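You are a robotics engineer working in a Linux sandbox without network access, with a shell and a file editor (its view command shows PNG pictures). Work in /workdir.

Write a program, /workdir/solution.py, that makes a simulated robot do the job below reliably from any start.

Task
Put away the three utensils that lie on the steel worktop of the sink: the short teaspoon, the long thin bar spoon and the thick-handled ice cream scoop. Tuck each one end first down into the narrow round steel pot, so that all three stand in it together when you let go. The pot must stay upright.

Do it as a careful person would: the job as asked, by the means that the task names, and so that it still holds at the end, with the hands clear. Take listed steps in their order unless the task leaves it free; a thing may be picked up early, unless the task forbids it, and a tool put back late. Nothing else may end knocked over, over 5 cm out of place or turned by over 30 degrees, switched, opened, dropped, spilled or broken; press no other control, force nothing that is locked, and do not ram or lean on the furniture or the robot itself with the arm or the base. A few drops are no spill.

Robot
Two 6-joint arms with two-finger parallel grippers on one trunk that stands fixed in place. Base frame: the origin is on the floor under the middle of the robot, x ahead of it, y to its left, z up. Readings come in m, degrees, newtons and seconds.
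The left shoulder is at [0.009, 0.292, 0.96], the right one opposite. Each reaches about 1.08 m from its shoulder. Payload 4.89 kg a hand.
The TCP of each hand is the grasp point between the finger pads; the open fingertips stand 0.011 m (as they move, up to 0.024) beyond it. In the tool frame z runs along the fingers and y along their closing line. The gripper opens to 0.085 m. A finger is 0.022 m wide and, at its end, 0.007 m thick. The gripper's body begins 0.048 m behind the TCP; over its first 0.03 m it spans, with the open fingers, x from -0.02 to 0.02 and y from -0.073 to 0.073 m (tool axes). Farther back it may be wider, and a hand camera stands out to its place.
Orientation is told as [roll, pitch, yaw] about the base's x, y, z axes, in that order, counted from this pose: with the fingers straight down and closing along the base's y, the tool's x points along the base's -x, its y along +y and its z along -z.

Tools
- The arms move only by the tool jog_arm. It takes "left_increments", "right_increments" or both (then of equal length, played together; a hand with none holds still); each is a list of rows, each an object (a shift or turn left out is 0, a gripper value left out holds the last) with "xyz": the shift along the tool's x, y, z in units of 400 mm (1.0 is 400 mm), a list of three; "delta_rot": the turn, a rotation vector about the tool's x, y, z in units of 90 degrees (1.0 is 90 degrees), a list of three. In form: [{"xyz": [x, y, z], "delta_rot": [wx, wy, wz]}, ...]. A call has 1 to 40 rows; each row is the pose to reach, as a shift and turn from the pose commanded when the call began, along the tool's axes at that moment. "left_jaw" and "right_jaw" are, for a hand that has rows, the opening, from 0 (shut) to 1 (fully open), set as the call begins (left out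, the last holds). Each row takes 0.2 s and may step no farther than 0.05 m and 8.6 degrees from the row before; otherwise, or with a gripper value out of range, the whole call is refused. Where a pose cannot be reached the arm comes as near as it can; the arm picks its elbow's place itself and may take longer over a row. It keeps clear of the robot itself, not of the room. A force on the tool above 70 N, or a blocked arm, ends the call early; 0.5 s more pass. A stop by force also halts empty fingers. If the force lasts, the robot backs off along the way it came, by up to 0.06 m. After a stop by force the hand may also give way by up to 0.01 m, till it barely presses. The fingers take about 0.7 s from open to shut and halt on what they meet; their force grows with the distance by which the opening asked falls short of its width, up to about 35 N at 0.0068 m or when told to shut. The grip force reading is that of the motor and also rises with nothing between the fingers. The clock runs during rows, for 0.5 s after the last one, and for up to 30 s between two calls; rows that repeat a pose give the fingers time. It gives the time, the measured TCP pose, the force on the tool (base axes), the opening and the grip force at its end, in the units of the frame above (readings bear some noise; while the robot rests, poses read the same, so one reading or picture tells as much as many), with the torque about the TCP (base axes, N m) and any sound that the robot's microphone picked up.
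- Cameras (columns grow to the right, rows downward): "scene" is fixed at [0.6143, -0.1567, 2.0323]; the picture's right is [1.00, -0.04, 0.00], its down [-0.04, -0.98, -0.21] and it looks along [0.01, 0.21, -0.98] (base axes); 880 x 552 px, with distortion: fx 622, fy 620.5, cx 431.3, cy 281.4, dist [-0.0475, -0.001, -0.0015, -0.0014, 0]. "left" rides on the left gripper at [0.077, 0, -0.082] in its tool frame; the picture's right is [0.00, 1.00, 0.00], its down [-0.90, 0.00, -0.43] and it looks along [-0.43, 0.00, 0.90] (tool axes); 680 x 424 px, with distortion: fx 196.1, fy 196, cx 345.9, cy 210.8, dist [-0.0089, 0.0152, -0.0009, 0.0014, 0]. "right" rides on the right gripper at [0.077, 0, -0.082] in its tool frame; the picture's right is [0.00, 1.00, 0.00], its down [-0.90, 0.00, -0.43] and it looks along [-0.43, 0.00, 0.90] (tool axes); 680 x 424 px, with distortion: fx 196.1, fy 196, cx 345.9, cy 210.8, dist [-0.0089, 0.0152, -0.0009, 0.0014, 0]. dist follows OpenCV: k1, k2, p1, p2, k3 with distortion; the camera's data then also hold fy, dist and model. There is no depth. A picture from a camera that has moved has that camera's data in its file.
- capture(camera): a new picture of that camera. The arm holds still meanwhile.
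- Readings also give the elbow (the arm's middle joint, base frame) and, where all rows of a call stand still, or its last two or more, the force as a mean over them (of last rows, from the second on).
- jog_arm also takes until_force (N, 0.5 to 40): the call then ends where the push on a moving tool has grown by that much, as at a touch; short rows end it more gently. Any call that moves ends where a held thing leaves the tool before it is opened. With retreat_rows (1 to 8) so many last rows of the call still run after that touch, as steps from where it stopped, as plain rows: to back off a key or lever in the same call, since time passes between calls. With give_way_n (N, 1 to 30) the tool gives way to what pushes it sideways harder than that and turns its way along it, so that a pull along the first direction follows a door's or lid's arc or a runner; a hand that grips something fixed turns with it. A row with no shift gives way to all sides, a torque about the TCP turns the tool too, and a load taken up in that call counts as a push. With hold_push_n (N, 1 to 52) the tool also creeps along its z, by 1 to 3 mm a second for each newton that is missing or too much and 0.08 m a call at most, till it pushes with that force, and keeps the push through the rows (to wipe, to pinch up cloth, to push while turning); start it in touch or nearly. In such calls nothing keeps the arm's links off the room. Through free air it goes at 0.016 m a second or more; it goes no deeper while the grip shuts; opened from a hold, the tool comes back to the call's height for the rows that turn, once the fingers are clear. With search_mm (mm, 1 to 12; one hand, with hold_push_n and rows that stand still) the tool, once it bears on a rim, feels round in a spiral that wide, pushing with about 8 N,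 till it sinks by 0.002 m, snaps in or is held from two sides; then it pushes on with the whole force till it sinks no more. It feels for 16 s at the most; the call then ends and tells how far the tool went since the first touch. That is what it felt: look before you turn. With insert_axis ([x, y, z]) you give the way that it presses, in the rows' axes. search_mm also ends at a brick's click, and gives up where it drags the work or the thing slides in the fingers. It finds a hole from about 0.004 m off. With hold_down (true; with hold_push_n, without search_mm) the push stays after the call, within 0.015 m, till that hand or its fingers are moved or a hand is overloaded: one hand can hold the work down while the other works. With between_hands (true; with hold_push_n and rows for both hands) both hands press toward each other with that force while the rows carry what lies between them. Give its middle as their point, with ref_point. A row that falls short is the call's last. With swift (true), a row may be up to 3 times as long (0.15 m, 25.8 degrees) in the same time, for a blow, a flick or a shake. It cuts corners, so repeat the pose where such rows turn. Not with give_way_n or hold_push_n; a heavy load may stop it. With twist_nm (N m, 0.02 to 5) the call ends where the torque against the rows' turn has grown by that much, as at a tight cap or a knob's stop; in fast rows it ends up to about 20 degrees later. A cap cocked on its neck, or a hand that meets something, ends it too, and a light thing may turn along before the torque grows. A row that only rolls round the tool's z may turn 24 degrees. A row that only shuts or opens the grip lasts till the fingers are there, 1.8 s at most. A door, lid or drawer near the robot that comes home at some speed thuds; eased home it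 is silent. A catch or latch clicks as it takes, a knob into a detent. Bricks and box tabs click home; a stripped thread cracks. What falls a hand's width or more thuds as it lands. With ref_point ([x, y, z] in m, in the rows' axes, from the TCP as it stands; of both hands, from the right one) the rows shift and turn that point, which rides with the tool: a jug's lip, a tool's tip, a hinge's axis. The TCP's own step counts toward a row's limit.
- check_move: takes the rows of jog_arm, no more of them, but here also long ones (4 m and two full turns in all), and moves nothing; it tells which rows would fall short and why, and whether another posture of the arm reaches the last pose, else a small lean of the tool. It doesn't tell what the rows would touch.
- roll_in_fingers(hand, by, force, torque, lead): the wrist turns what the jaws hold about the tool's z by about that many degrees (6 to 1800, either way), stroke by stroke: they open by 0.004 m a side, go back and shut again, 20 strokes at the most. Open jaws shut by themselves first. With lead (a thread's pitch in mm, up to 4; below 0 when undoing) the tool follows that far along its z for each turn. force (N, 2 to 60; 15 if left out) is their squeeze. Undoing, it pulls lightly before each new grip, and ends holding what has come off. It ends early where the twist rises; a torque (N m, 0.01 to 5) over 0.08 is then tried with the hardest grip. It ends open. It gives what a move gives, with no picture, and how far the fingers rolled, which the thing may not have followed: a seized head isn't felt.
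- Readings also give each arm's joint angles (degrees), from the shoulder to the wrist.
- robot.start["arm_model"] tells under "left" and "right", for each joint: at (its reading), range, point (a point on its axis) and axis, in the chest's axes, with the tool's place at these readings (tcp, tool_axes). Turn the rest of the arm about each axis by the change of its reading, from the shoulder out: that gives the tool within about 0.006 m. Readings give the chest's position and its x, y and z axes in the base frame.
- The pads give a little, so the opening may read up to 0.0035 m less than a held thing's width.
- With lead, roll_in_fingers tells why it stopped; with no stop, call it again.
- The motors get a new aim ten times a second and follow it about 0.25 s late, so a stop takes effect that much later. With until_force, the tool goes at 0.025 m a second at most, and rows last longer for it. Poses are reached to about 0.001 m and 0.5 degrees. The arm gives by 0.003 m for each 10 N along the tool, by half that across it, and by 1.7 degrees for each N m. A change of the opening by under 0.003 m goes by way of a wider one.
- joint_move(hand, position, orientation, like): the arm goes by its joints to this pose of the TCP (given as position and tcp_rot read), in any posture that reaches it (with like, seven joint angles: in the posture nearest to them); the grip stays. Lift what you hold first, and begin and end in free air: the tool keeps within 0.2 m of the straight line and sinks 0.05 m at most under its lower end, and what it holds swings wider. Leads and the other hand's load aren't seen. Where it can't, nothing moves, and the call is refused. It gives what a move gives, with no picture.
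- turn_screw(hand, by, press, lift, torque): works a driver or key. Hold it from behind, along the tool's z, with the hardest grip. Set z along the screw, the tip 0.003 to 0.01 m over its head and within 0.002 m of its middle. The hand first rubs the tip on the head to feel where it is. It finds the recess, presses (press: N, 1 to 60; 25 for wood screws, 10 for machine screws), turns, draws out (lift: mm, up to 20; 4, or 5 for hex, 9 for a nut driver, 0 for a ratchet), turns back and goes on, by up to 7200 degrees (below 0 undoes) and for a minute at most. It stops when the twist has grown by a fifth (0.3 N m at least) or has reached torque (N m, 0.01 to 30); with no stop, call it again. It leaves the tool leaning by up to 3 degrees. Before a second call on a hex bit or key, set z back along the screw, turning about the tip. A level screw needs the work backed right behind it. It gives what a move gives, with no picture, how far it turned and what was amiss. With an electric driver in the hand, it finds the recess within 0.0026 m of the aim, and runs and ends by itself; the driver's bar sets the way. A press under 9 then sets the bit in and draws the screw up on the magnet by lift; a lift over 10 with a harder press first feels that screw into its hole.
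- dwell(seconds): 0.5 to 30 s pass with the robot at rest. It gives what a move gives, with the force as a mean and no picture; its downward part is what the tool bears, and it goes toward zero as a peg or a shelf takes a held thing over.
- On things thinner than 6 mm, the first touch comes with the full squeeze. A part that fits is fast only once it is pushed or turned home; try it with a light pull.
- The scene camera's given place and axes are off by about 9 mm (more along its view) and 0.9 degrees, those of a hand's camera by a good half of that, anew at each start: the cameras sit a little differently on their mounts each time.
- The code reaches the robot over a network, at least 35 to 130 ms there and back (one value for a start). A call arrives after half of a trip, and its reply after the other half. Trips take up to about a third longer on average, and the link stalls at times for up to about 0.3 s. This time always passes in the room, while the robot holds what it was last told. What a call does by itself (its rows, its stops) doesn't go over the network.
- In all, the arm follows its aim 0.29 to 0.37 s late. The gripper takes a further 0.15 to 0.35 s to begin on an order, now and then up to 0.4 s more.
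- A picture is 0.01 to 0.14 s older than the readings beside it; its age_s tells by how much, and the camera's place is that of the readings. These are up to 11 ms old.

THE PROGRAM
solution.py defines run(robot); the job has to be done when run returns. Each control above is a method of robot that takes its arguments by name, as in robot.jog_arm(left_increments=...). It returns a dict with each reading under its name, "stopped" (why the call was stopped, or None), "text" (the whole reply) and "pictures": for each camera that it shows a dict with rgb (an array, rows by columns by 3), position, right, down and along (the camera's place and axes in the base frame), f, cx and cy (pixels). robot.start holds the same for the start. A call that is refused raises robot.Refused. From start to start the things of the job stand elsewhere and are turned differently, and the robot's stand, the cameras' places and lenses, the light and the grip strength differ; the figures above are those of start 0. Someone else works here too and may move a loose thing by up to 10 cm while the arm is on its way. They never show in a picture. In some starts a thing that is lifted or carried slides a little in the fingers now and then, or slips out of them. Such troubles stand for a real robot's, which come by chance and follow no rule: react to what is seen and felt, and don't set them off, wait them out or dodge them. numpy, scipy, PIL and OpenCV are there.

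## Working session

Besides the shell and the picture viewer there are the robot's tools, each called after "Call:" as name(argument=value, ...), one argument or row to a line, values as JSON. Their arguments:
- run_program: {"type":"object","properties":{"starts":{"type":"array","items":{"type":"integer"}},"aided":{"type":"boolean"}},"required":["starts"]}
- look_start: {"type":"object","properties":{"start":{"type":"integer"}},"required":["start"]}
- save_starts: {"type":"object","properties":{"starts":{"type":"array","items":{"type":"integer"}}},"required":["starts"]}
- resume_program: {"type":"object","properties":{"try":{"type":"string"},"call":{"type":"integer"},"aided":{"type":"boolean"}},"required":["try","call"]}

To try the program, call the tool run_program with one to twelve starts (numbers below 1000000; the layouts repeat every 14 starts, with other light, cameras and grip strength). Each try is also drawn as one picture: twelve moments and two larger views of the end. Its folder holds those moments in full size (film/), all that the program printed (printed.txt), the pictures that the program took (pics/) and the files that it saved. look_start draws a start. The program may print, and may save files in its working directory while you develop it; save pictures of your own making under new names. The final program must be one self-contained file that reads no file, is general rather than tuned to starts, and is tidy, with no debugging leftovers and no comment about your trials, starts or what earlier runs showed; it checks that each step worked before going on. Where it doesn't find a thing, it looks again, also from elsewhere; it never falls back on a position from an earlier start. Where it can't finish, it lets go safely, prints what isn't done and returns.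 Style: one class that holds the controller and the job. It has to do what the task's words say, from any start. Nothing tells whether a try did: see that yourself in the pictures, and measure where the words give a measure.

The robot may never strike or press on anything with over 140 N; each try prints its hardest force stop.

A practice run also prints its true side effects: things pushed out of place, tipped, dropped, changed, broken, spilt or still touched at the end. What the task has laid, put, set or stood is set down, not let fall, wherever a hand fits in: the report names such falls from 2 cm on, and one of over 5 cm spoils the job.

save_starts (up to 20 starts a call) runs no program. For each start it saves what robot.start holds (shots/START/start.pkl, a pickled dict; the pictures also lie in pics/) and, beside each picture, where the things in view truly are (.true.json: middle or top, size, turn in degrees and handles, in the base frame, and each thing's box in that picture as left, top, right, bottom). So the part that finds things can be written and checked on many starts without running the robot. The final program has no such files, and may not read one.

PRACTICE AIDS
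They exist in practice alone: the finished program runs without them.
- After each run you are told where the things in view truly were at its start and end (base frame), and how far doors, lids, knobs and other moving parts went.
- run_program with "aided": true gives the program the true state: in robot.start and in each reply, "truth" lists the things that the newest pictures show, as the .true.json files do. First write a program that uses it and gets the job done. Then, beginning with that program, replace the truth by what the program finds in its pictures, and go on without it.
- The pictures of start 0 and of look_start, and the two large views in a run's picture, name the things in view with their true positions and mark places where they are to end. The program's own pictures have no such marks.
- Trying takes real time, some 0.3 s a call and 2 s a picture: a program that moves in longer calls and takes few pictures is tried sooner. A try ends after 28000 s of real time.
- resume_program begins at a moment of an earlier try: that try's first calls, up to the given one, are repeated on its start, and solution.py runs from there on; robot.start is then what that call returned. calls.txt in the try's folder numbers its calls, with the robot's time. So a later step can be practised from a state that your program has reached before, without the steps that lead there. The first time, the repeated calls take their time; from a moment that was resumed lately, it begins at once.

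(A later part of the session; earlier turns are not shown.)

View /workdir/m0.png

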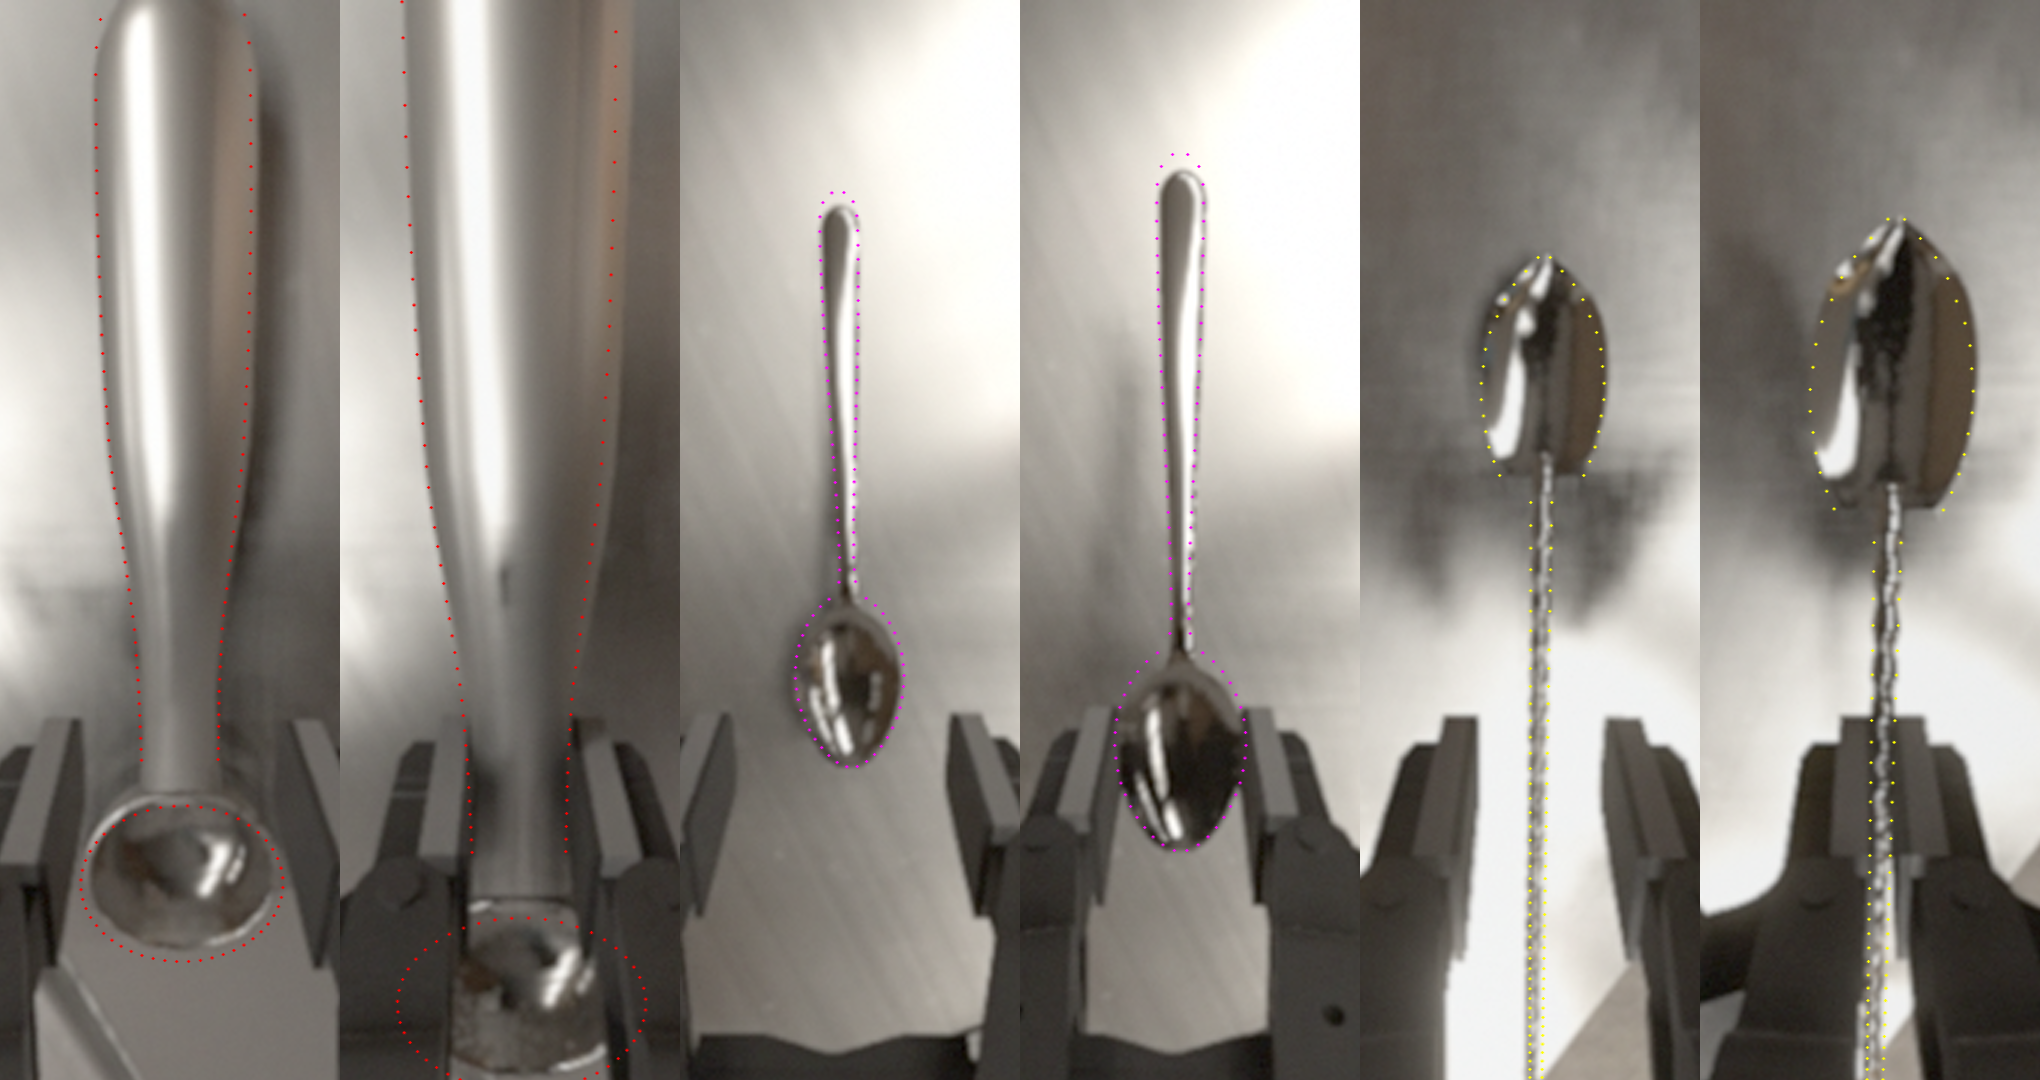

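Call:
run_program(
  starts=[0,3,6,8],
  aided=true,
)

```text
start 0: the program ran to its end; ended at 320 s after 106 calls; force stops 0; side effects: none; picture: runs/006_start0/film.png
truly, at the start (base frame, m): ice cream scoop middle [0.874, -0.265, 0.923], turned -179.0 degrees; steel spoon pot middle [0.846, -0.108, 0.96], turned -103.0 degrees; teaspoon middle [0.753, 0.303, 0.917], turned 127.0 degrees; bar spoon middle [0.738, -0.04, 0.914], turned 104.0 degrees
truly, at the end (base frame, m): ice cream scoop middle [0.866, -0.112, 0.998], turned -7.0 degrees; steel spoon pot middle [0.846, -0.108, 0.96], turned -102.0 degrees; teaspoon middle [0.761, -0.149, 0.92], turned -4.0 degrees; bar spoon middle [0.738, -0.04, 0.914], turned 104.0 degrees
truly, parts that move: spray bottle trigger turns from 0 (shut) to 20 (open) degrees: -0 at the start, -0 to -0 on the way, -0 at the end; top sink unit drawer slides from 0 (shut) to 475 (open) mm: 0 at the start, 0 to 0 on the way, 0 at the end; second sink unit drawer slides from 0 (shut) to 475 (open) mm: 0 at the start, 0 to 0 on the way, 0 at the end
  [80] t=209.5 rows 7 pos [0.8644, -0.1015, 1.128] F [0.2, 0.8, -1.1] gap 0.0185 ::  
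    [81] t=217.0 rows 34 pos [0.8455, -0.1096, 1.0398] F [-0.2, -0.3, -0.6] gap 0.0185 ::  
    [82] t=218.8 rows 11 pos [0.8448, -0.1094, 1.0376] F [0.4, 0.0, 1.7] gap 0.0185 :: stopped in row 6 (left hand): the force on the tool changed by as much 
LET GO standing [82]
  obs022 [87] t=230.5 left pot:l* d[-2, 0, 0] e3 | bar:l* d[-1, 2, -1] yaw+0 el0/0 e3 | scoop:s* d[0, 1, -3] yaw-1 el58/60 | teaspoon:l e35  p0.89 b0.81 Si0.73
  obs023 [89] t=235.7 left pot:l e3 | bar:l e3 | scoop:s | teaspoon:l* d[-1, -1, 0] yaw+0 el0/0 e2  t0.91
PICK teaspoon left (0.046, 12, False) cost 0.1 t=235.7
  obs024 [92] t=250.2 left pot:l e3 | bar:l e3 | scoop:s | teaspoon:l* d[0, 1, 0] yaw+0 el0/0 e2  t0.84
  obs025 [94] t=252.2 left pot:l e3 | bar:l e3 | scoop:s | teaspoon:l* d[0, 1, 0] yaw+0 el0/0 e2  t0.83
    [95] t=254.4 rows 7 pos [0.7212, 0.3446, 0.9464] F [-0.4, -0.4, -0.3] gap 0.0487 ::  
    [96] t=257.4 rows 12 pos [0.7233, 0.3423, 0.933] F [-0.5, -0.6, 1.2] gap 0.0487 :: stopped in row 12 (left hand): the force on the tool changed by as muc 
  obs026 [100] t=262.8 left pot:l e3 | bar:l e3 | scoop:s | teaspoon:h* d[-11, 16, -39] yaw+1 el48/0  Ht0.85[-1, 5, -48]
  width 0.0285
  plan cost 2.3 lean 13 dir 126 tool az -20 el 54 v [-6, -27, -18, -10, -9, -16] end [ 0.8103 -0.1104  1.0434]
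  obs027 [102] t=269.2 left pot:l* d[-1, 1, 0] e3 | bar:l* d[1, 2, -1] yaw-0 el0/0 e4 | scoop:s* d[-4, 4, -6] yaw+4 el62/60 | teaspoon:h* d[6, 27, -32] yaw+31 el37/34  Ht0.76[0, 0, 0] p0.71 b0.83 Si0.56
  plan cost 2.6 lean 12 dir 136 tool az -20 el 54 v [-2, -28, -17, -14, -5, -19] end [ 0.8123 -0.1139  1.0435]
the teaspoon slipped out
  obs028 [105] t=284.4 left pot:l* d[-2, -1, 0] e2 | bar:l* d[0, -2, -1] yaw-0 el0/6 e3 | scoop:s | teaspoon:l* d[0, 0, -3] yaw+3 el-0/175 e2  p0.81 b0.77 t0.70
the teaspoon is out of reach
the teaspoon is out of reach
the teaspoon is out of reach
the teaspoon is out of reach
the teaspoon is out of reach
the teaspoon is out of reach
the teaspoon is out of reach
no way into the pot for the bar spoon
no way into the pot for the bar spoon
no way into the pot for the bar spoon
no way into the pot for the bar spoon
no way into the pot for the bar spoon
no way into the pot for the bar spoon
no way into the pot for the bar spoon
no way into the pot for the bar spoon
END t 320.2 cpu 94 {'pot': 'lying', 'bar spoon': 'lying', 'ice cream scoop': 'standing', 'teaspoon': 'lying'}

start 3: the program ran to its end; ended at 428 s after 159 calls; force stops 0; side effects: none; picture: runs/006_start3/film.png
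truly, at the start (base frame, m): ice cream scoop middle [0.771, -0.209, 0.923], turned 118.0 degrees; steel spoon pot middle [0.684, 0.081, 0.96], turned 58.0 degrees; teaspoon middle [0.958, 0.178, 0.917], turned 22.0 degrees; bar spoon middle [0.634, -0.153, 0.914], turned 98.0 degrees
truly, at the end (base frame, m): ice cream scoop middle [0.685, 0.058, 1.001], turned -99.0 degrees; steel spoon pot middle [0.694, 0.075, 0.96], turned 40.0 degrees; teaspoon middle [0.673, 0.09, 0.998], turned 26.0 degrees; bar spoon middle [0.691, 0.122, 1.039], turned 105.0 degrees
truly, parts that move: top sink unit drawer slides from 0 (shut) to 475 (open) mm: 0 at the start, 0 to 0 on the way, 0 at the end; spray bottle trigger turns from 0 (shut) to 20 (open) degrees: -0 at the start, -0 to -0 on the way, -0 at the end; second sink unit drawer slides from 0 (shut) to 475 (open) mm: 0 at the start, 0 to 0 on the way, 0 at the end
:s* d[-1, 2, -4] yaw-6 el65/113 | teaspoon:s* d[25, -19, -24] yaw-152 el60/76  Hb0.51[21, 4, -29] p0.77 Si0.56 St0.74
no way into the pot for the bar spoon as it is held
LAY DOWN
    [130] t=349.6 rows 10 pos [0.7604, -0.1614, 0.9441] F [0.8, 0.4, 0.5] gap 0.0046 ::  
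    [131] t=351.8 rows 9 pos [0.7601, -0.1612, 0.9367] F [1.1, 0.4, 0.7] gap 0.0046 :: stopped in row 8 (right hand): the force on the tool changed by as muc 
LET GO lying [131]
PICK bar spoon right (0.055, 0, True) cost 0.0 t=356.1
  obs030 [135] t=361.6 right pot:l e3 | bar:l* d[2, 1, -1] yaw-1 el-0/0 e4 | scoop:s | teaspoon:s  b0.67
  obs031 [137] t=364.6 right pot:l e3 | bar:l* d[2, 0, -1] yaw-1 el-0/0 e3 | scoop:s | teaspoon:s  b0.60
    [138] t=367.5 rows 7 pos [0.771, -0.1961, 0.9465] F [0.3, -0.5, -0.4] gap 0.0242 ::  
    [139] t=370.2 rows 11 pos [0.7717, -0.1963, 0.9341] F [0.2, -0.2, 0.0] gap 0.0242 :: stopped in row 10 (right hand): the force on the tool changed by as mu 
  obs032 [143] t=375.2 right pot:l e3 | bar:h* d[0, 0, -1] yaw+0 el0/0 | scoop:s | teaspoon:s  Hb0.45[0, 1, 0]
  width 0.0038
  plan cost 2.9 lean 24 dir 91 tool az 46 el 17 v [21, -16, 21, 23, 17, -7] end [0.6963 0.1242 1.1043]
  obs033 [145] t=383.0 right pot:l* d[0, -1, 0] e3 | bar:h | scoop:s | teaspoon:s* d[24, -15, -26] yaw-135 el57/76  Hb0.41[0, 0, 0] p0.68 Si0.32 St0.85
  obs034 [147] t=389.0 right pot:l* d[-1, -2, 0] e4 | bar:h* d[1, 0, -1] yaw-1 el23/34 | scoop:s | teaspoon:s* d[4, -14, -21] yaw-108 el66/76  Hb0.62[0, 0, 0] p0.79 Si0.36 St0.57
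  plan cost 1.8 lean 25 dir 110 tool az 52 el 14 v [23, -10, 10, 29, 16, -3] end [0.674  0.1235 1.1012]
  obs035 [150] t=398.4 right pot:l e4 | bar:h | scoop:s | teaspoon:s  Hb0.30[-1, 0, 0]
  plan cost 1.7 lean 24 dir 109 tool az 49 el 13 v [24, -10, 11, 28, 16, -3] end [0.6746 0.1235 1.1014]
    [152] t=402.4 rows 7 pos [0.6675, 0.1303, 1.1976] F [0.6, -0.2, -1.7] gap 0.0038 ::  
    [153] t=409.8 rows 33 pos [0.6744, 0.124, 1.1085] F [-0.7, -0.3, 0.8] gap 0.0045 ::  
    [154] t=412.1 rows 10 pos [0.6748, 0.1239, 1.1019] F [-1.4, 0.3, -0.1] gap 0.0043 :: stopped in row 9 (right hand): the force on the tool changed by as muc 
LET GO standing [154]
  obs036 [158] t=419.8 right pot:l* d[-2, 0, 0] e4 | bar:s* d[-4, -3, 10] yaw+22 el68/59 | scoop:s* d[-7, -2, 1] yaw-73 el69/113 | teaspoon:s* d[30, -34, -17] yaw-163 el65/77  p0.75 Si0.48 St0.65 Sb0.46
END t 427.9 cpu 73 {'pot': 'lying', 'bar spoon': 'standing', 'ice cream scoop': 'standing', 'teaspoon': 'standing'}

start 6: the program ran to its end; ended at 415 s after 184 calls; force stops 0; side effects: none; picture: runs/006_start6/film.png
truly, at the start (base frame, m): ice cream scoop middle [0.749, 0.113, 0.923], turned -71.0 degrees; steel spoon pot middle [0.873, 0.16, 0.96], turned -165.0 degrees; teaspoon middle [0.701, 0.362, 0.917], turned 140.0 degrees; bar spoon middle [0.832, 0.241, 0.914], turned 179.0 degrees
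truly, at the end (base frame, m): ice cream scoop middle [0.884, 0.176, 0.998], turned 59.0 degrees; steel spoon pot middle [0.873, 0.16, 0.96], turned -165.0 degrees; teaspoon middle [0.86, 0.154, 0.978], turned -63.0 degrees; bar spoon middle [0.774, 0.165, 0.914], turned 95.0 degrees
truly, parts that move: spray bottle trigger turns from 0 (shut) to 20 (open) degrees: -0 at the start, -0 to -0 on the way, -0 at the end; top sink unit drawer slides from 0 (shut) to 475 (open) mm: 0 at the start, 0 to 0 on the way, 0 at the end; second sink unit drawer slides from 0 (shut) to 475 (open) mm: 0 at the start, 0 to 0 on the way, 0 at the end
    [144] t=341.8 rows 11 pos [0.769, 0.2218, 0.934] F [0.1, -0.6, 0.8] gap 0.024 :: stopped in row 11 (left hand): the force on the tool changed by as muc 
  obs034 [148] t=346.6 left pot:l e3 | bar:h* d[0, 3, 0] yaw+1 el0/0 | scoop:s | teaspoon:s  Hb0.60[-1, 0, 0]
  width 0.0039
LAY DOWN
    [150] t=351.1 rows 10 pos [0.7693, 0.2216, 0.9435] F [-0.5, -0.1, 0.1] gap 0.0039 ::  
    [151] t=353.2 rows 9 pos [0.7691, 0.2217, 0.9348] F [0.2, 0.2, 0.1] gap 0.0039 :: stopped in row 8 (left hand): the force on the tool changed by as much 
LET GO lying [151]
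PICK bar spoon left (0.055, 0, False) cost 0.0 t=357.3
  obs035 [155] t=361.2 left pot:l e3 | bar:l* d[-1, 2, -1] yaw-0 el0/0 e2 | scoop:s | teaspoon:s  b0.79
  obs036 [157] t=363.3 left pot:l e3 | bar:l* d[-1, 3, -1] yaw-0 el0/0 e2 | scoop:s | teaspoon:s  b0.84
    [158] t=365.5 rows 7 pos [0.7687, 0.2229, 0.9459] F [0.0, 0.6, 0.4] gap 0.0241 ::  
    [159] t=368.1 rows 11 pos [0.7685, 0.2226, 0.9339] F [-1.3, 1.0, 1.2] gap 0.0241 :: stopped in row 10 (left hand): the force on the tool changed by as muc 
  obs037 [163] t=373.1 left pot:l e3 | bar:h* d[0, 4, 0] yaw-0 el-0/0 | scoop:s | teaspoon:s  Hb0.54[-1, 0, 0]
  width 0.0039
LAY DOWN
    [165] t=377.6 rows 10 pos [0.768, 0.2214, 0.9427] F [0.3, -0.3, -1.1] gap 0.0039 ::  
    [166] t=379.7 rows 9 pos [0.7679, 0.2216, 0.9348] F [0.8, 0.1, 0.6] gap 0.0039 :: stopped in row 8 (left hand): the force on the tool changed by as much 
LET GO lying [166]
PICK bar spoon left (0.055, 0, False) cost 0.0 t=383.7
  obs038 [170] t=387.9 left pot:l e3 | bar:l* d[0, 2, -1] yaw-0 el0/0 e2 | scoop:s | teaspoon:s  b0.83
  obs039 [172] t=389.9 left pot:l e3 | bar:l* d[0, 3, -1] yaw-0 el0/0 e2 | scoop:s | teaspoon:s  b0.80
    [173] t=392.2 rows 7 pos [0.7691, 0.2211, 0.9471] F [-0.5, -0.2, -0.5] gap 0.0239 ::  
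    [174] t=394.8 rows 11 pos [0.7692, 0.2212, 0.9339] F [0.3, -0.8, 0.6] gap 0.0239 :: stopped in row 10 (left hand): the force on the tool changed by as muc 
  obs040 [178] t=399.8 left pot:l e3 | bar:h* d[0, 2, 0] yaw+0 el0/0 | scoop:s | teaspoon:s  Hb0.58[0, 0, 0]
  width 0.0039
LAY DOWN
    [180] t=404.3 rows 10 pos [0.7676, 0.2229, 0.9434] F [-0.4, -0.2, -0.4] gap 0.0039 ::  
    [181] t=406.4 rows 9 pos [0.7676, 0.2227, 0.9351] F [0.4, -0.2, 1.3] gap 0.0039 :: stopped in row 8 (left hand): the force on the tool changed by as much 
LET GO lying [181]
END t 414.8 cpu 67 {'pot': 'lying', 'bar spoon': 'lying', 'ice cream scoop': 'standing', 'teaspoon': 'standing'}

start 8: the program ran to its end; ended at 354 s after 126 calls; force stops 0; side effects: spoon on the floor; picture: runs/006_start8/film.png
truly, at the start (base frame, m): ice cream scoop middle [0.879, -0.032, 0.923], turned -73.0 degrees; steel spoon pot middle [0.764, 0.268, 0.96], turned -144.0 degrees; teaspoon middle [0.916, 0.379, 0.918], turned -124.0 degrees; bar spoon middle [0.668, 0.123, 0.914], turned -87.0 degrees
truly, at the end (base frame, m): ice cream scoop middle [0.777, 0.253, 0.999], turned -50.0 degrees; steel spoon pot middle [0.764, 0.267, 0.96], turned -144.0 degrees; teaspoon middle [0.403, 0.741, 0.007], turned -14.0 degrees; bar spoon middle [0.668, 0.122, 0.914], turned -86.0 degrees
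truly, parts that move: spray bottle trigger turns from 0 (shut) to 20 (open) degrees: -0 at the start, -0 to -0 on the way, -0 at the end; top sink unit drawer slides from 0 (shut) to 475 (open) mm: 0 at the start, 0 to 0 on the way, 0 at the end; second sink unit drawer slides from 0 (shut) to 475 (open) mm: 0 at the start, 0 to 0 on the way, 0 at the end; tap spout turns from 0 (shut) to 60 (open) degrees: 0 at the start, 0 to 0 on the way, 0 at the end; tap lever turns from 0 (shut) to 40 (open) degrees: 0 at the start, 0 to 0 on the way, 0 at the end
 teaspoon:l* d[3, -3, -1] yaw-5 el-0/176 e2  t0.49
  obs030 [100] t=265.3 left pot:l e3 | bar:l e3 | scoop:s | teaspoon:l e2  t0.52
the teaspoon is not where it was
  obs031 [102] t=267.8 left pot:l e3 | bar:l e3 | scoop:s | teaspoon:l* d[2, 2, -1] yaw+0 el-0/176 e2  t0.70
PICK teaspoon left (0.046, 12, False) cost 0.1 t=267.8
  obs032 [104] t=274.2 left pot:l e3 | bar:l e3 | scoop:s | teaspoon:l* d[3, 2, -1] yaw-0 el-0/176 e2  t0.47
  obs033 [106] t=276.6 left pot:l e3 | bar:l e3 | scoop:s | teaspoon:l* d[3, 2, -1] yaw+0 el-0/176 e2  t0.53
    [107] t=279.3 rows 7 pos [0.8474, 0.3677, 0.9465] F [-0.1, 0.4, 0.4] gap 0.0483 ::  
    [108] t=282.6 rows 12 pos [0.8509, 0.3694, 0.9331] F [1.1, -0.2, 0.5] gap 0.0483 :: stopped in row 12 (left hand): the force on the tool changed by as muc 
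  obs034 [112] t=288.4 left pot:l e3 | bar:l e3 | scoop:s | teaspoon:h* d[0, -1, -3] yaw+0 el-8/177  Ht0.79[-6, 6, 8]
  width 0.0285
  plan cost 1.6 lean 17 dir 86 tool az 30 el 18 v [-21, -18, -19, 10, -17, -4] end [0.7246 0.2675 1.0268]
  obs035 [114] t=296.2 left pot:l* d[1, -1, 0] e3 | bar:l e3 | scoop:s* d[-2, -4, -4] yaw-11 el59/70 | teaspoon:h* d[3, 0, -1] yaw+3 el21/138  Ht0.52[-1, 0, 0] p0.89 Si0.57
  plan cost 1.9 lean 16 dir 83 tool az 30 el 18 v [-23, -16, -20, 9, -18, -6] end [0.7259 0.2661 1.0268]
  obs036 [117] t=303.5 left pot:l* d[3, 4, 0] e3 | bar:l e3 | scoop:s | teaspoon:h* d[30, 20, 10] yaw+101 el52/94  Ht0.52[6, 9, -51] p0.65
  plan cost 1.9 lean 15 dir 84 tool az 2 el 66 v [-23, -16, -20, 9, -18, -7] end [0.7346 0.281  1.0463]
    [119] t=310.0 rows 7 pos [0.7402, 0.2891, 1.1429] F [0.1, 1.1, -0.2] gap 0.0285 ::  
    [120] t=317.3 rows 33 pos [0.7352, 0.2819, 1.0537] F [1.1, -0.1, 0.1] gap 0.0285 ::  
    [121] t=319.9 rows 10 pos [0.7338, 0.281, 1.0447] F [0.3, -0.2, -0.6] gap 0.0285 :: stopped in row 10 (left hand): the force on the tool changed by as muc 
LET GO standing [121]
  obs037 [125] t=326.2 left pot:l* d[1, 1, 0] e3 | bar:l e3 | scoop:s* d[-2, 1, -3] yaw-9 el61/70 | teaspoon:s* d[359, -484, 969] yaw-15 el63/13  p0.87 Si0.62 St0.83
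no way into the pot for the bar spoon
no way into the pot for the bar spoon
no way into the pot for the bar spoon
no way into the pot for the bar spoon
no way into the pot for the bar spoon
no way into the pot for the bar spoon
no way into the pot for the bar spoon
no way into the pot for the bar spoon
END t 353.5 cpu 92 {'pot': 'lying', 'bar spoon': 'lying', 'ice cream scoop': 'standing', 'teaspoon': 'standing'}
```

```bash
cd /workdir; for s in 0 8; do echo "=== $s"; grep -v "^    \[.*::  $" runs/006_start$s/printed.txt | cut -c1-250 | head -75; done
```

```text
=== 0
ready pot:l* d[11, -20, 0] e35 | bar:l* d[12, -20, -1] yaw-0 el0/0 e35 | scoop:l* d[11, -22, 0] yaw+0 el-0/0 e35 | teaspoon:l* d[13, -21, 0] yaw+1 el0/0 e35 ['p0.84', 'b0.69', 'i0.84', 't0.88'] [[72.8, 1.3, -81.4], [72.4, 0.1, -79.6]] [(array([ 1.05,
  obs000 [3] t=11.7 right pot:l* d[0, 0, 0] e3 | bar:l e35 | scoop:l* d[0, 0, 0] yaw-1 el0/0 e4 | teaspoon:l e35  p0.87 i0.73
PICK ice cream scoop right (0.028, 0, True) cost 0.0 t=11.7
  obs001 [5] t=18.9 right pot:l* d[1, -1, 0] e4 | bar:l* d[8, -28, -1] yaw-0 el0/0 e5 | scoop:l* d[2, -1, 0] yaw-0 el-0/0 e3 | teaspoon:l e35  p0.87 b0.50 i0.68
  obs002 [7] t=21.9 right pot:l e4 | bar:l e5 | scoop:l* d[1, -1, 0] yaw+0 el-0/0 e2 | teaspoon:l e35  i0.57
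    [9] t=27.7 rows 11 pos [0.847, -0.2658, 0.9328] F [-0.8, 0.1, 1.8] gap 0.0385 :: stopped in row 11 (right hand): the force on the tool changed by as mu 
  obs003 [13] t=32.8 right pot:l e4 | bar:l e5 | scoop:h* d[3, 1, -8] yaw+0 el1/1 | teaspoon:l e35  Hi0.65[-2, 8, 1]
  width 0.0179
LAY DOWN
LET GO lying [16]
PICK ice cream scoop left (0.028, 4, False) cost 0.0 t=51.6
  obs004 [21] t=64.5 left pot:l e4 | bar:l* d[3, 0, -1] yaw+1 el0/0 e4 | scoop:l* d[0, -1, 0] yaw-0 el-0/1 e2 | teaspoon:l e35  b0.79 i0.88
  obs005 [23] t=67.3 left pot:l e4 | bar:l* d[4, 2, -1] yaw+2 el0/0 e3 | scoop:l* d[-2, 3, 0] yaw-0 el-0/1 e2 | teaspoon:l e35  b0.70 i0.75
the ice cream scoop lies otherwise than planned for
PICK ice cream scoop right (0.028, 4, False) cost 1.8 t=67.3
  obs006 [26] t=82.1 right pot:l e4 | bar:l* d[3, -1, -1] yaw+0 el0/0 e2 | scoop:l* d[0, 0, 0] yaw+0 el-0/1 e2 | teaspoon:l e35  b0.79 i0.62
  obs007 [28] t=84.2 right pot:l e4 | bar:l e2 | scoop:l* d[0, 0, 0] yaw-0 el-0/1 e2 | teaspoon:l e35  i0.70
    [30] t=89.4 rows 11 pos [0.83, -0.0077, 0.9386] F [0.2, 0.5, 1.0] gap 0.0387 :: stopped in row 11 (right hand): the force on the tool changed by as mu 
  obs008 [34] t=94.2 right pot:l e4 | bar:l* d[3, -2, -1] yaw+0 el0/0 e2 | scoop:h* d[-7, 22, -8] yaw-3 el14/2 | teaspoon:l e35  Hi0.50[22, 4, -15] b0.84
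  width 0.0186
  plan cost 0.6 lean 26 dir -32 tool az 24 el 35 v [-17, 10, 18, -11, 3, -1] end [ 0.871  -0.1373  1.0538]
  obs009 [36] t=99.3 right pot:l* d[0, -1, 0] e3 | bar:l e2 | scoop:h | teaspoon:l e35  Hi0.38[-1, 0, 0] p0.87
  obs010 [38] t=107.0 right pot:l* d[0, 1, 0] e3 | bar:l* d[3, -2, -1] yaw+0 el0/0 e2 | scoop:h | teaspoon:l e35  Hi0.41[4, 5, -5] p0.87 b0.86
  obs011 [40] t=113.3 right pot:l* d[0, 1, 0] e3 | bar:l e2 | scoop:h | teaspoon:l e35  Hi0.29[-1, 0, 0] p0.88
  obs012 [42] t=116.8 right pot:l* d[0, 1, 0] e3 | bar:l* d[3, -2, -1] yaw+0 el0/0 e2 | scoop:h | teaspoon:l e35  Hi0.35[-1, 0, 0] p0.86 b1.00
the pot and the ice cream scoop in the hand were not seen together
  plan cost 0.6 lean 26 dir -37 tool az 42 el 26 v [-16, 11, 17, -13, -2, -4] end [ 0.8698 -0.141   1.0517]
  obs013 [44] t=120.9 right pot:l* d[0, -1, 0] e3 | bar:l e2 | scoop:h | teaspoon:l e35  Hi0.41[2, 2, -13] p0.84
  obs014 [46] t=128.6 right pot:l* d[0, 1, 0] e3 | bar:l* d[3, -2, -1] yaw+0 el0/0 e2 | scoop:h* d[12, -15, -24] yaw+18 el39/73 | teaspoon:l e35  Hi0.46[4, 5, -7] p0.88 b0.89
  plan cost 0.6 lean 26 dir -51 tool az 48 el 24 v [-12, 15, 14, -16, 0, -3] end [ 0.8638 -0.1514  1.0569]
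  obs015 [49] t=135.8 right pot:l e3 | bar:l e2 | scoop:h* d[-1, 14, -16] yaw-30 el64/62 | teaspoon:l e35  Hi0.43[-11, -2, 3]
  plan cost 0.6 lean 26 dir -36 tool az 42 el 31 v [-15, 12, 17, -12, 0, -7] end [ 0.864  -0.1403  1.0499]
    [52] t=143.3 rows 34 pos [0.8761, -0.1534, 1.1222] F [-0.4, 0.3, -0.9] gap 0.0186 :: stopped in row 11 (right hand): the force on the tool changed by as mu 
the ice cream scoop caught on the way in
LAY DOWN
    [57] t=156.7 rows 9 pos [0.8166, 0.023, 0.9452] F [-0.2, 0.5, -0.5] gap 0.018 :: stopped in row 5 (right hand): the force on the tool changed by as muc 
LET GO lying [57]
PICK ice cream scoop left (0.028, 4, False) cost 0.0 t=160.9
  obs016 [62] t=174.2 left pot:l e3 | bar:l* d[3, -2, -1] yaw+0 el0/0 e2 | scoop:l* d[2, 2, 0] yaw-2 el-0/1 e2 | teaspoon:l e35  b0.77 i0.67
the ice cream scoop lies otherwise than planned for
PICK ice cream scoop left (0.028, 4, False) cost 1.8 t=174.2
  obs017 [64] t=180.5 left pot:l e3 | bar:l* d[1, 2, -1] yaw+1 el0/0 e3 | scoop:l* d[0, 0, 0] yaw-0 el-0/1 e2 | teaspoon:l e35  b0.75 i0.74
  obs018 [66] t=182.7 left pot:l e3 | bar:l* d[3, 0, -1] yaw-0 el0/0 e3 | scoop:l* d[-1, 1, 0] yaw+0 el-0/1 e2 | teaspoon:l e35  b0.70 i0.81
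  obs019 [73] t=194.0 left pot:l e3 | bar:l* d[3, 2, -1] yaw+1 el0/0 e3 | scoop:h* d[-1, 3, 0] yaw+2 el0/1 | teaspoon:l e35  Hi0.48[1, 0, 0] b0.63
  width 0.0185
  plan cost 0.6 lean 26 dir -3 tool az -5 el 29 v [-19, 2, 21, -1, 4, 5] end [ 0.8606 -0.1086  1.0362]
  obs020 [75] t=199.0 left pot:l* d[1, -2, 0] e3 | bar:l e3 | scoop:h* d[7, -2, -1] yaw+3 el23/40 | teaspoon:l e35  Hi0.60[-8, 6, 1] p0.79
  plan cost 0.9 lean 22 dir -4 tool az -9 el 24 v [-19, 0, 15, -2, 0, 3] end [ 0.8465 -0.11    1.0328]
  obs021 [78] t=205.7 left pot:l e3 | bar:l e3 | scoop:h* d[7, -1, 3] yaw+5 el68/70 | teaspoon:l e35  Hi0.58[-1, 0, 0]
  plan cost 1.0 lean 21 dir -3 tool az -8 el 23 v [-19, 0, 13, -2, 0, 7] end [ 0.8442 -0.1097  1.0321]
    [82] t=218.8 rows 11 pos [0.8448, -0.1094, 1.0376] F [0.4, 0.0, 1.7] gap 0.0185 :: stopped in row 6 (left hand): the force on the tool changed by as much 
LET GO standing [82]
  obs022 [87] t=230.5 left pot:l* d[-2, 0, 0] e3 | bar:l* d[-1, 2, -1] yaw+0 el0/0 e3 | scoop:s* d[0, 1, -3] yaw-1 el58/60 | teaspoon:l e35  p0.89 b0.81 Si0.73
  obs023 [89] t=235.7 left pot:l e3 | bar:l e3 | scoop:s | teaspoon:l* d[-1, -1, 0] yaw+0 el0/0 e2  t0.91
PICK teaspoon left (0.046, 12, False) cost 0.1 t=235.7
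  obs024 [92] t=250.2 left pot:l e3 | bar:l e3 | scoop:s | teaspoon:l* d[0, 1, 0] yaw+0 el0/0 e2  t0.84
  obs025 [94] t=252.2 left pot:l e3 | bar:l e3 | scoop:s | teaspoon:l* d[0, 1, 0] yaw+0 el0/0 e2  t0.83
    [96] t=257.4 rows 12 pos [0.7233, 0.3423, 0.933] F [-0.5, -0.6, 1.2] gap 0.0487 :: stopped in row 12 (left hand): the force on the tool changed by as muc 
  obs026 [100] t=262.8 left pot:l e3 | bar:l e3 | scoop:s | teaspoon:h* d[-11, 16, -39] yaw+1 el48/0  Ht0.85[-1, 5, -48]
  width 0.0285
  plan cost 2.3 lean 13 dir 126 tool az -20 el 54 v [-6, -27, -18, -10, -9, -16] end [ 0.8103 -0.1104  1.0434]
  obs027 [102] t=269.2 left pot:l* d[-1, 1, 0] e3 | bar:l* d[1, 2, -1] yaw-0 el0/0 e4 | scoop:s* d[-4, 4, -6] yaw+4 el62/60 | teaspoon:h* d[6, 27, -32] yaw+31 el37/34  Ht0.76[0, 0, 0] p0.71 b0.83 Si0.56
  plan cost 2.6 lean 12 dir 136 tool az -20 el 54 v [-2, -28, -17, -14, -5, -19] end [ 0.8123 -0.1139  1.0435]
the teaspoon slipped out
  obs028 [105] t=284.4 left pot:l* d[-2, -1, 0] e2 | bar:l* d[0, -2, -1] yaw-0 el0/6 e3 | scoop:s | teaspoon:l* d[0, 0, -3] yaw+3 el-0/175 e2  p0.81 b0.77 t0.70
the teaspoon is out of reach
the teaspoon is out of reach
the teaspoon is out of reach
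the teaspoon is out of reach
the teaspoon is out of reach
the teaspoon is out of reach
the teaspoon is out of reach
no way into the pot for the bar spoon
no way into the pot for the bar spoon
no way into the pot for the bar spoon
=== 8
ready pot:l* d[17, 4, 0] e35 | bar:l* d[19, 4, -1] yaw+0 el-0/0 e35 | scoop:l* d[22, 4, 0] yaw-3 el-0/0 e35 | teaspoon:l* d[21, 4, -1] yaw+1 el-0/13 e35 ['p0.92', 'b0.86', 'i0.67', 't0.59'] [[66.7, 5.8, -76.5], [77.9, -3.8, -80.6]] [(array([1.04, 0.0
  obs000 [3] t=11.7 left pot:l* d[1, 0, 0] e3 | bar:l e35 | scoop:l* d[0, 3, 0] yaw+0 el-0/0 e9 | teaspoon:l* d[3, -3, -1] yaw+1 el-0/13 e6  p0.88 i0.76 t0.52
PICK ice cream scoop right (0.028, 4, False) cost 1.8 t=11.7
  obs001 [6] t=26.0 right pot:l e3 | bar:l e35 | scoop:l* d[0, -1, 0] yaw+0 el-0/0 e2 | teaspoon:l e6  i0.81
  obs002 [8] t=28.1 right pot:l e3 | bar:l e35 | scoop:l* d[-1, 0, 0] yaw+0 el-0/0 e2 | teaspoon:l e6  i0.76
    [10] t=33.2 rows 11 pos [0.8836, -0.061, 0.9383] F [0.0, -0.7, 0.5] gap 0.0385 :: stopped in row 11 (right hand): the force on the tool changed by as mu 
  obs003 [14] t=38.0 right pot:l e3 | bar:l e35 | scoop:h* d[2, 4, 3] yaw-0 el-0/4 | teaspoon:l e6  Hi0.47[2, 1, 0]
  width 0.0187
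  plan cost 0.6 lean 26 dir -37 tool az 20 el 19 v [-15, 12, 17, -12, 3, -5] end [0.7747 0.2418 1.032 ]
  obs004 [16] t=44.3 right pot:l* d[1, -1, 0] e3 | bar:l e35 | scoop:h | teaspoon:l e6  Hi0.39[-1, 0, 0] p0.90 t0.41
  obs005 [18] t=49.3 right pot:l* d[-1, -1, 0] e3 | bar:l e35 | scoop:h | teaspoon:l e6  Hi0.38[1, 0, 0] p0.78
  obs006 [20] t=52.4 right pot:l* d[-1, -1, 0] e3 | bar:l* d[2, -2, -1] yaw+1 el-0/0 e5 | scoop:h* d[2, 2, 6] yaw+3 el-14/34 | teaspoon:l* d[3, -3, -1] yaw+1 el-0/13 e6  Hi0.53[1, 0, 0] p0.90 b0.80 t0.64
  plan cost 0.6 lean 26 dir -37 tool az 16 el 20 v [-15, 12, 17, -12, 3, -5] end [0.7731 0.2401 1.0324]
  obs007 [23] t=59.7 right pot:l e3 | bar:l e5 | scoop:h | teaspoon:l e6  Hi0.37[0, 0, 0]
  plan cost 0.6 lean 26 dir -37 tool az 16 el 20 v [-15, 12, 17, -12, 3, -5] end [0.7731 0.2401 1.0324]
    [26] t=69.0 rows 34 pos [0.7792, 0.2332, 1.0725] F [0.4, -0.4, -0.4] gap 0.0187 :: stopped in row 23 (right hand): the force on the tool changed by as mu 
the ice cream scoop caught on the way in
  plan cost 0.6 lean 26 dir -15 tool az 29 el 23 v [-19, 5, 20, -5, 6, 2] end [0.7804 0.2475 1.0335]
  obs008 [30] t=78.2 right pot:l* d[1, -1, 0] e3 | bar:l e5 | scoop:h* d[4, -15, 21] yaw+34 el-9/42 | teaspoon:l* d[-71, 136, -1] yaw-60 el0/13 e8  Hi0.53[-15, 4, 41] p0.86 t0.67
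no way into the pot for the ice cream scoop as it is held
LAY DOWN
    [33] t=88.4 rows 9 pos [0.8208, 0.1242, 0.9378] F [0.8, 0.4, 1.8] gap 0.0187 :: stopped in row 7 (right hand): the force on the tool changed by as muc 
LET GO lying [33]
PICK ice cream scoop left (0.028, 4, False) cost 0.0 t=92.8
  obs009 [38] t=106.6 left pot:l e3 | bar:l e5 | scoop:l* d[0, -1, 0] yaw-0 el-0/1 e2 | teaspoon:l e8  i0.81
  obs010 [40] t=109.6 left pot:l e3 | bar:l e5 | scoop:l* d[-1, 0, 0] yaw+0 el-0/1 e2 | teaspoon:l e8  i0.67
    [42] t=115.0 rows 12 pos [0.828, 0.1202, 0.9336] F [1.1, -0.7, -0.2] gap 0.0384 :: stopped in row 12 (left hand): the force on the tool changed by as muc 
  obs011 [46] t=120.2 left pot:l e3 | bar:l e5 | scoop:h* d[-2, 1, 2] yaw+0 el-0/1 | teaspoon:l e8  Hi0.59[0, 0, 0]
  width 0.0181
  plan cost 0.7 lean 25 dir -52 tool az -5 el 21 v [-15, 11, 9, -19, 5, -7] end [0.7681 0.2406 1.0314]
  obs012 [48] t=125.4 left pot:l* d[1, -1, 0] e3 | bar:l e5 | scoop:h* d[-2, 1, 0] yaw+1 el20/36 | teaspoon:l e8  Hi0.68[1, 0, 0] p0.88 t0.55
  plan cost 0.6 lean 25 dir -48 tool az -0 el 21 v [-15, 11, 11, -18, 3, -8] end [0.77   0.2413 1.0322]
  obs013 [51] t=131.0 left pot:l e3 | bar:l e5 | scoop:h* d[-2, 0, -2] yaw+2 el64/73 | teaspoon:l e8  Hi0.74[1, 0, 0]
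  plan cost 0.6 lean 26 dir -46 tool az 14 el 16 v [-16, 12, 13, -17, 5, -5] end [0.772 0.24  1.032]
    [55] t=146.4 rows 12 pos [0.7714, 0.2402, 1.0304] F [0.6, -0.5, 0.3] gap 0.0181 :: stopped in row 12 (left hand): the force on the tool changed by as muc 
LET GO standing [55]
  obs014 [59] t=156.8 left pot:l* d[-1, -1, 0] e3 | bar:l* d[-1, 2, -1] yaw+1 el-0/0 e3 | scoop:s* d[-1, 1, -8] yaw+1 el62/70 | teaspoon:l e8  p0.84 b0.88 Si0.64
PICK teaspoon left (0.046, 12, False) cost 0.1 t=156.8
  obs015 [62] t=174.1 left pot:l e3 | bar:l e3 | scoop:s | teaspoon:l e8  t0.49
the teaspoon is not where it was
  obs016 [64] t=176.5 left pot:l e3 | bar:l e3 | scoop:s | teaspoon:l* d[34, 249, -1] yaw-18 el-0/13 e4  t0.45
PICK teaspoon left (0.046, 15, True) cost 0.2 t=176.5
  obs017 [66] t=186.5 left pot:l e3 | bar:l e3 | scoop:s | teaspoon:l e4  t0.48
the teaspoon is not where it was
  obs018 [68] t=192.8 left pot:l e3 | bar:l e3 | scoop:s | teaspoon:l einf  t0.41
  obs019 [72] t=204.1 left pot:l e3 | bar:l e3 | scoop:s | teaspoon:l* d[4, 0, -1] yaw-0 el-0/13 e2  t0.55
PICK teaspoon left (0.046, 12, False) cost 0.1 t=204.1
  obs020 [74] t=212.8 left pot:l e3 | bar:l e3 | scoop:s | teaspoon:l* d[0, -1, -1] yaw-0 el-0/13 e2  t0.66
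  obs021 [76] t=214.8 left pot:l e3 | bar:l e3 | scoop:s | teaspoon:l* d[0, 0, -1] yaw-0 el-0/13 e2  t0.61
    [78] t=220.1 rows 12 pos [0.8893, 0.3384, 0.933] F [0.5, 0.1, 1.3] gap 0.049 :: stopped in row 11 (left hand): the force on the tool changed by as muc 
    [82] t=227.8 rows 8 pos [0.888, 0.3376, 0.9759] F [-0.1, 0.0, 0.3] gap 0.0 :: stopped in row 8 (left hand): the held thing left the tool; the comman 
the teaspoon slipped out
  obs022 [84] t=230.7 left pot:l e3 | bar:l e3 | scoop:s | teaspoon:l* d[3, 1, -1] yaw-2 el-0/176 e2  t0.67
PICK teaspoon left (0.046, 12, False) cost 0.1 t=230.7
  obs023 [86] t=237.6 left pot:l e3 | bar:l e3 | scoop:s | teaspoon:l* d[1, 1, -1] yaw-0 el-0/176 e2  t0.50
  obs024 [88] t=240.1 left pot:l e3 | bar:l e3 | scoop:s | teaspoon:l e2  t0.53
the teaspoon is not where it was
  obs025 [90] t=243.8 left pot:l e3 | bar:l e3 | scoop:s | teaspoon:l* d[1, 1, -1] yaw-4 el-0/176 e2  t0.62
PICK teaspoon left (0.046, 12, False) cost 0.1 t=243.8
  obs026 [92] t=250.4 left pot:l e3 | bar:l e3 | scoop:s | teaspoon:l* d[1, 1, -1] yaw-0 el-0/176 e2  t0.51
  obs027 [94] t=252.9 left pot:l e3 | bar:l e3 | scoop:s | teaspoon:l e2  t0.53
the teaspoon is not where it was
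  obs028 [96] t=256.5 left pot:l e3 | bar:l e3 | scoop:s | teaspoon:l* d[0, 0, -1] yaw-4 el-0/176 e2  t0.63
PICK teaspoon left (0.046, 12, False) cost 0.1 t=256.5
  obs029 [98] t=262.8 left pot:l e3 | bar:l e3 | scoop:s | teaspoon:l* d[3, -3, -1] yaw-5 el-0/176 e2  t0.49
  obs030 [100] t=265.3 left pot:l e3 | bar:l e3 | scoop:s | teaspoon:l e2  t0.52
the teaspoon is not where it was
  obs031 [102] t=267.8 left pot:l e3 | bar:l e3 | scoop:s | teaspoon:l* d[2, 2, -1] yaw+0 el-0/176 e2  t0.70
PICK teaspoon left (0.046, 12, False) cost 0.1 t=267.8
  obs032 [104] t=274.2 left pot:l e3 | bar:l e3 | scoop:s | teaspoon:l* d[3, 2, -1] yaw-0 el-0/176 e2  t0.47
  obs033 [106] t=276.6 left pot:l e3 | bar:l e3 | scoop:s | teaspoon:l* d[3, 2, -1] yaw+0 el-0/176 e2  t0.53
    [108] t=282.6 rows 12 pos [0.8509, 0.3694, 0.9331] F [1.1, -0.2, 0.5] gap 0.0483 :: stopped in row 12 (left hand): the force on the tool changed by as muc 
  obs034 [112] t=288.4 left pot:l e3 | bar:l e3 | scoop:s | teaspoon:h* d[0, -1, -3] yaw+0 el-8/177  Ht0.79[-6, 6, 8]
  width 0.0285
  plan cost 1.6 lean 17 dir 86 tool az 30 el 18 v [-21, -18, -19, 10, -17, -4] end [0.7246 0.2675 1.0268]
```

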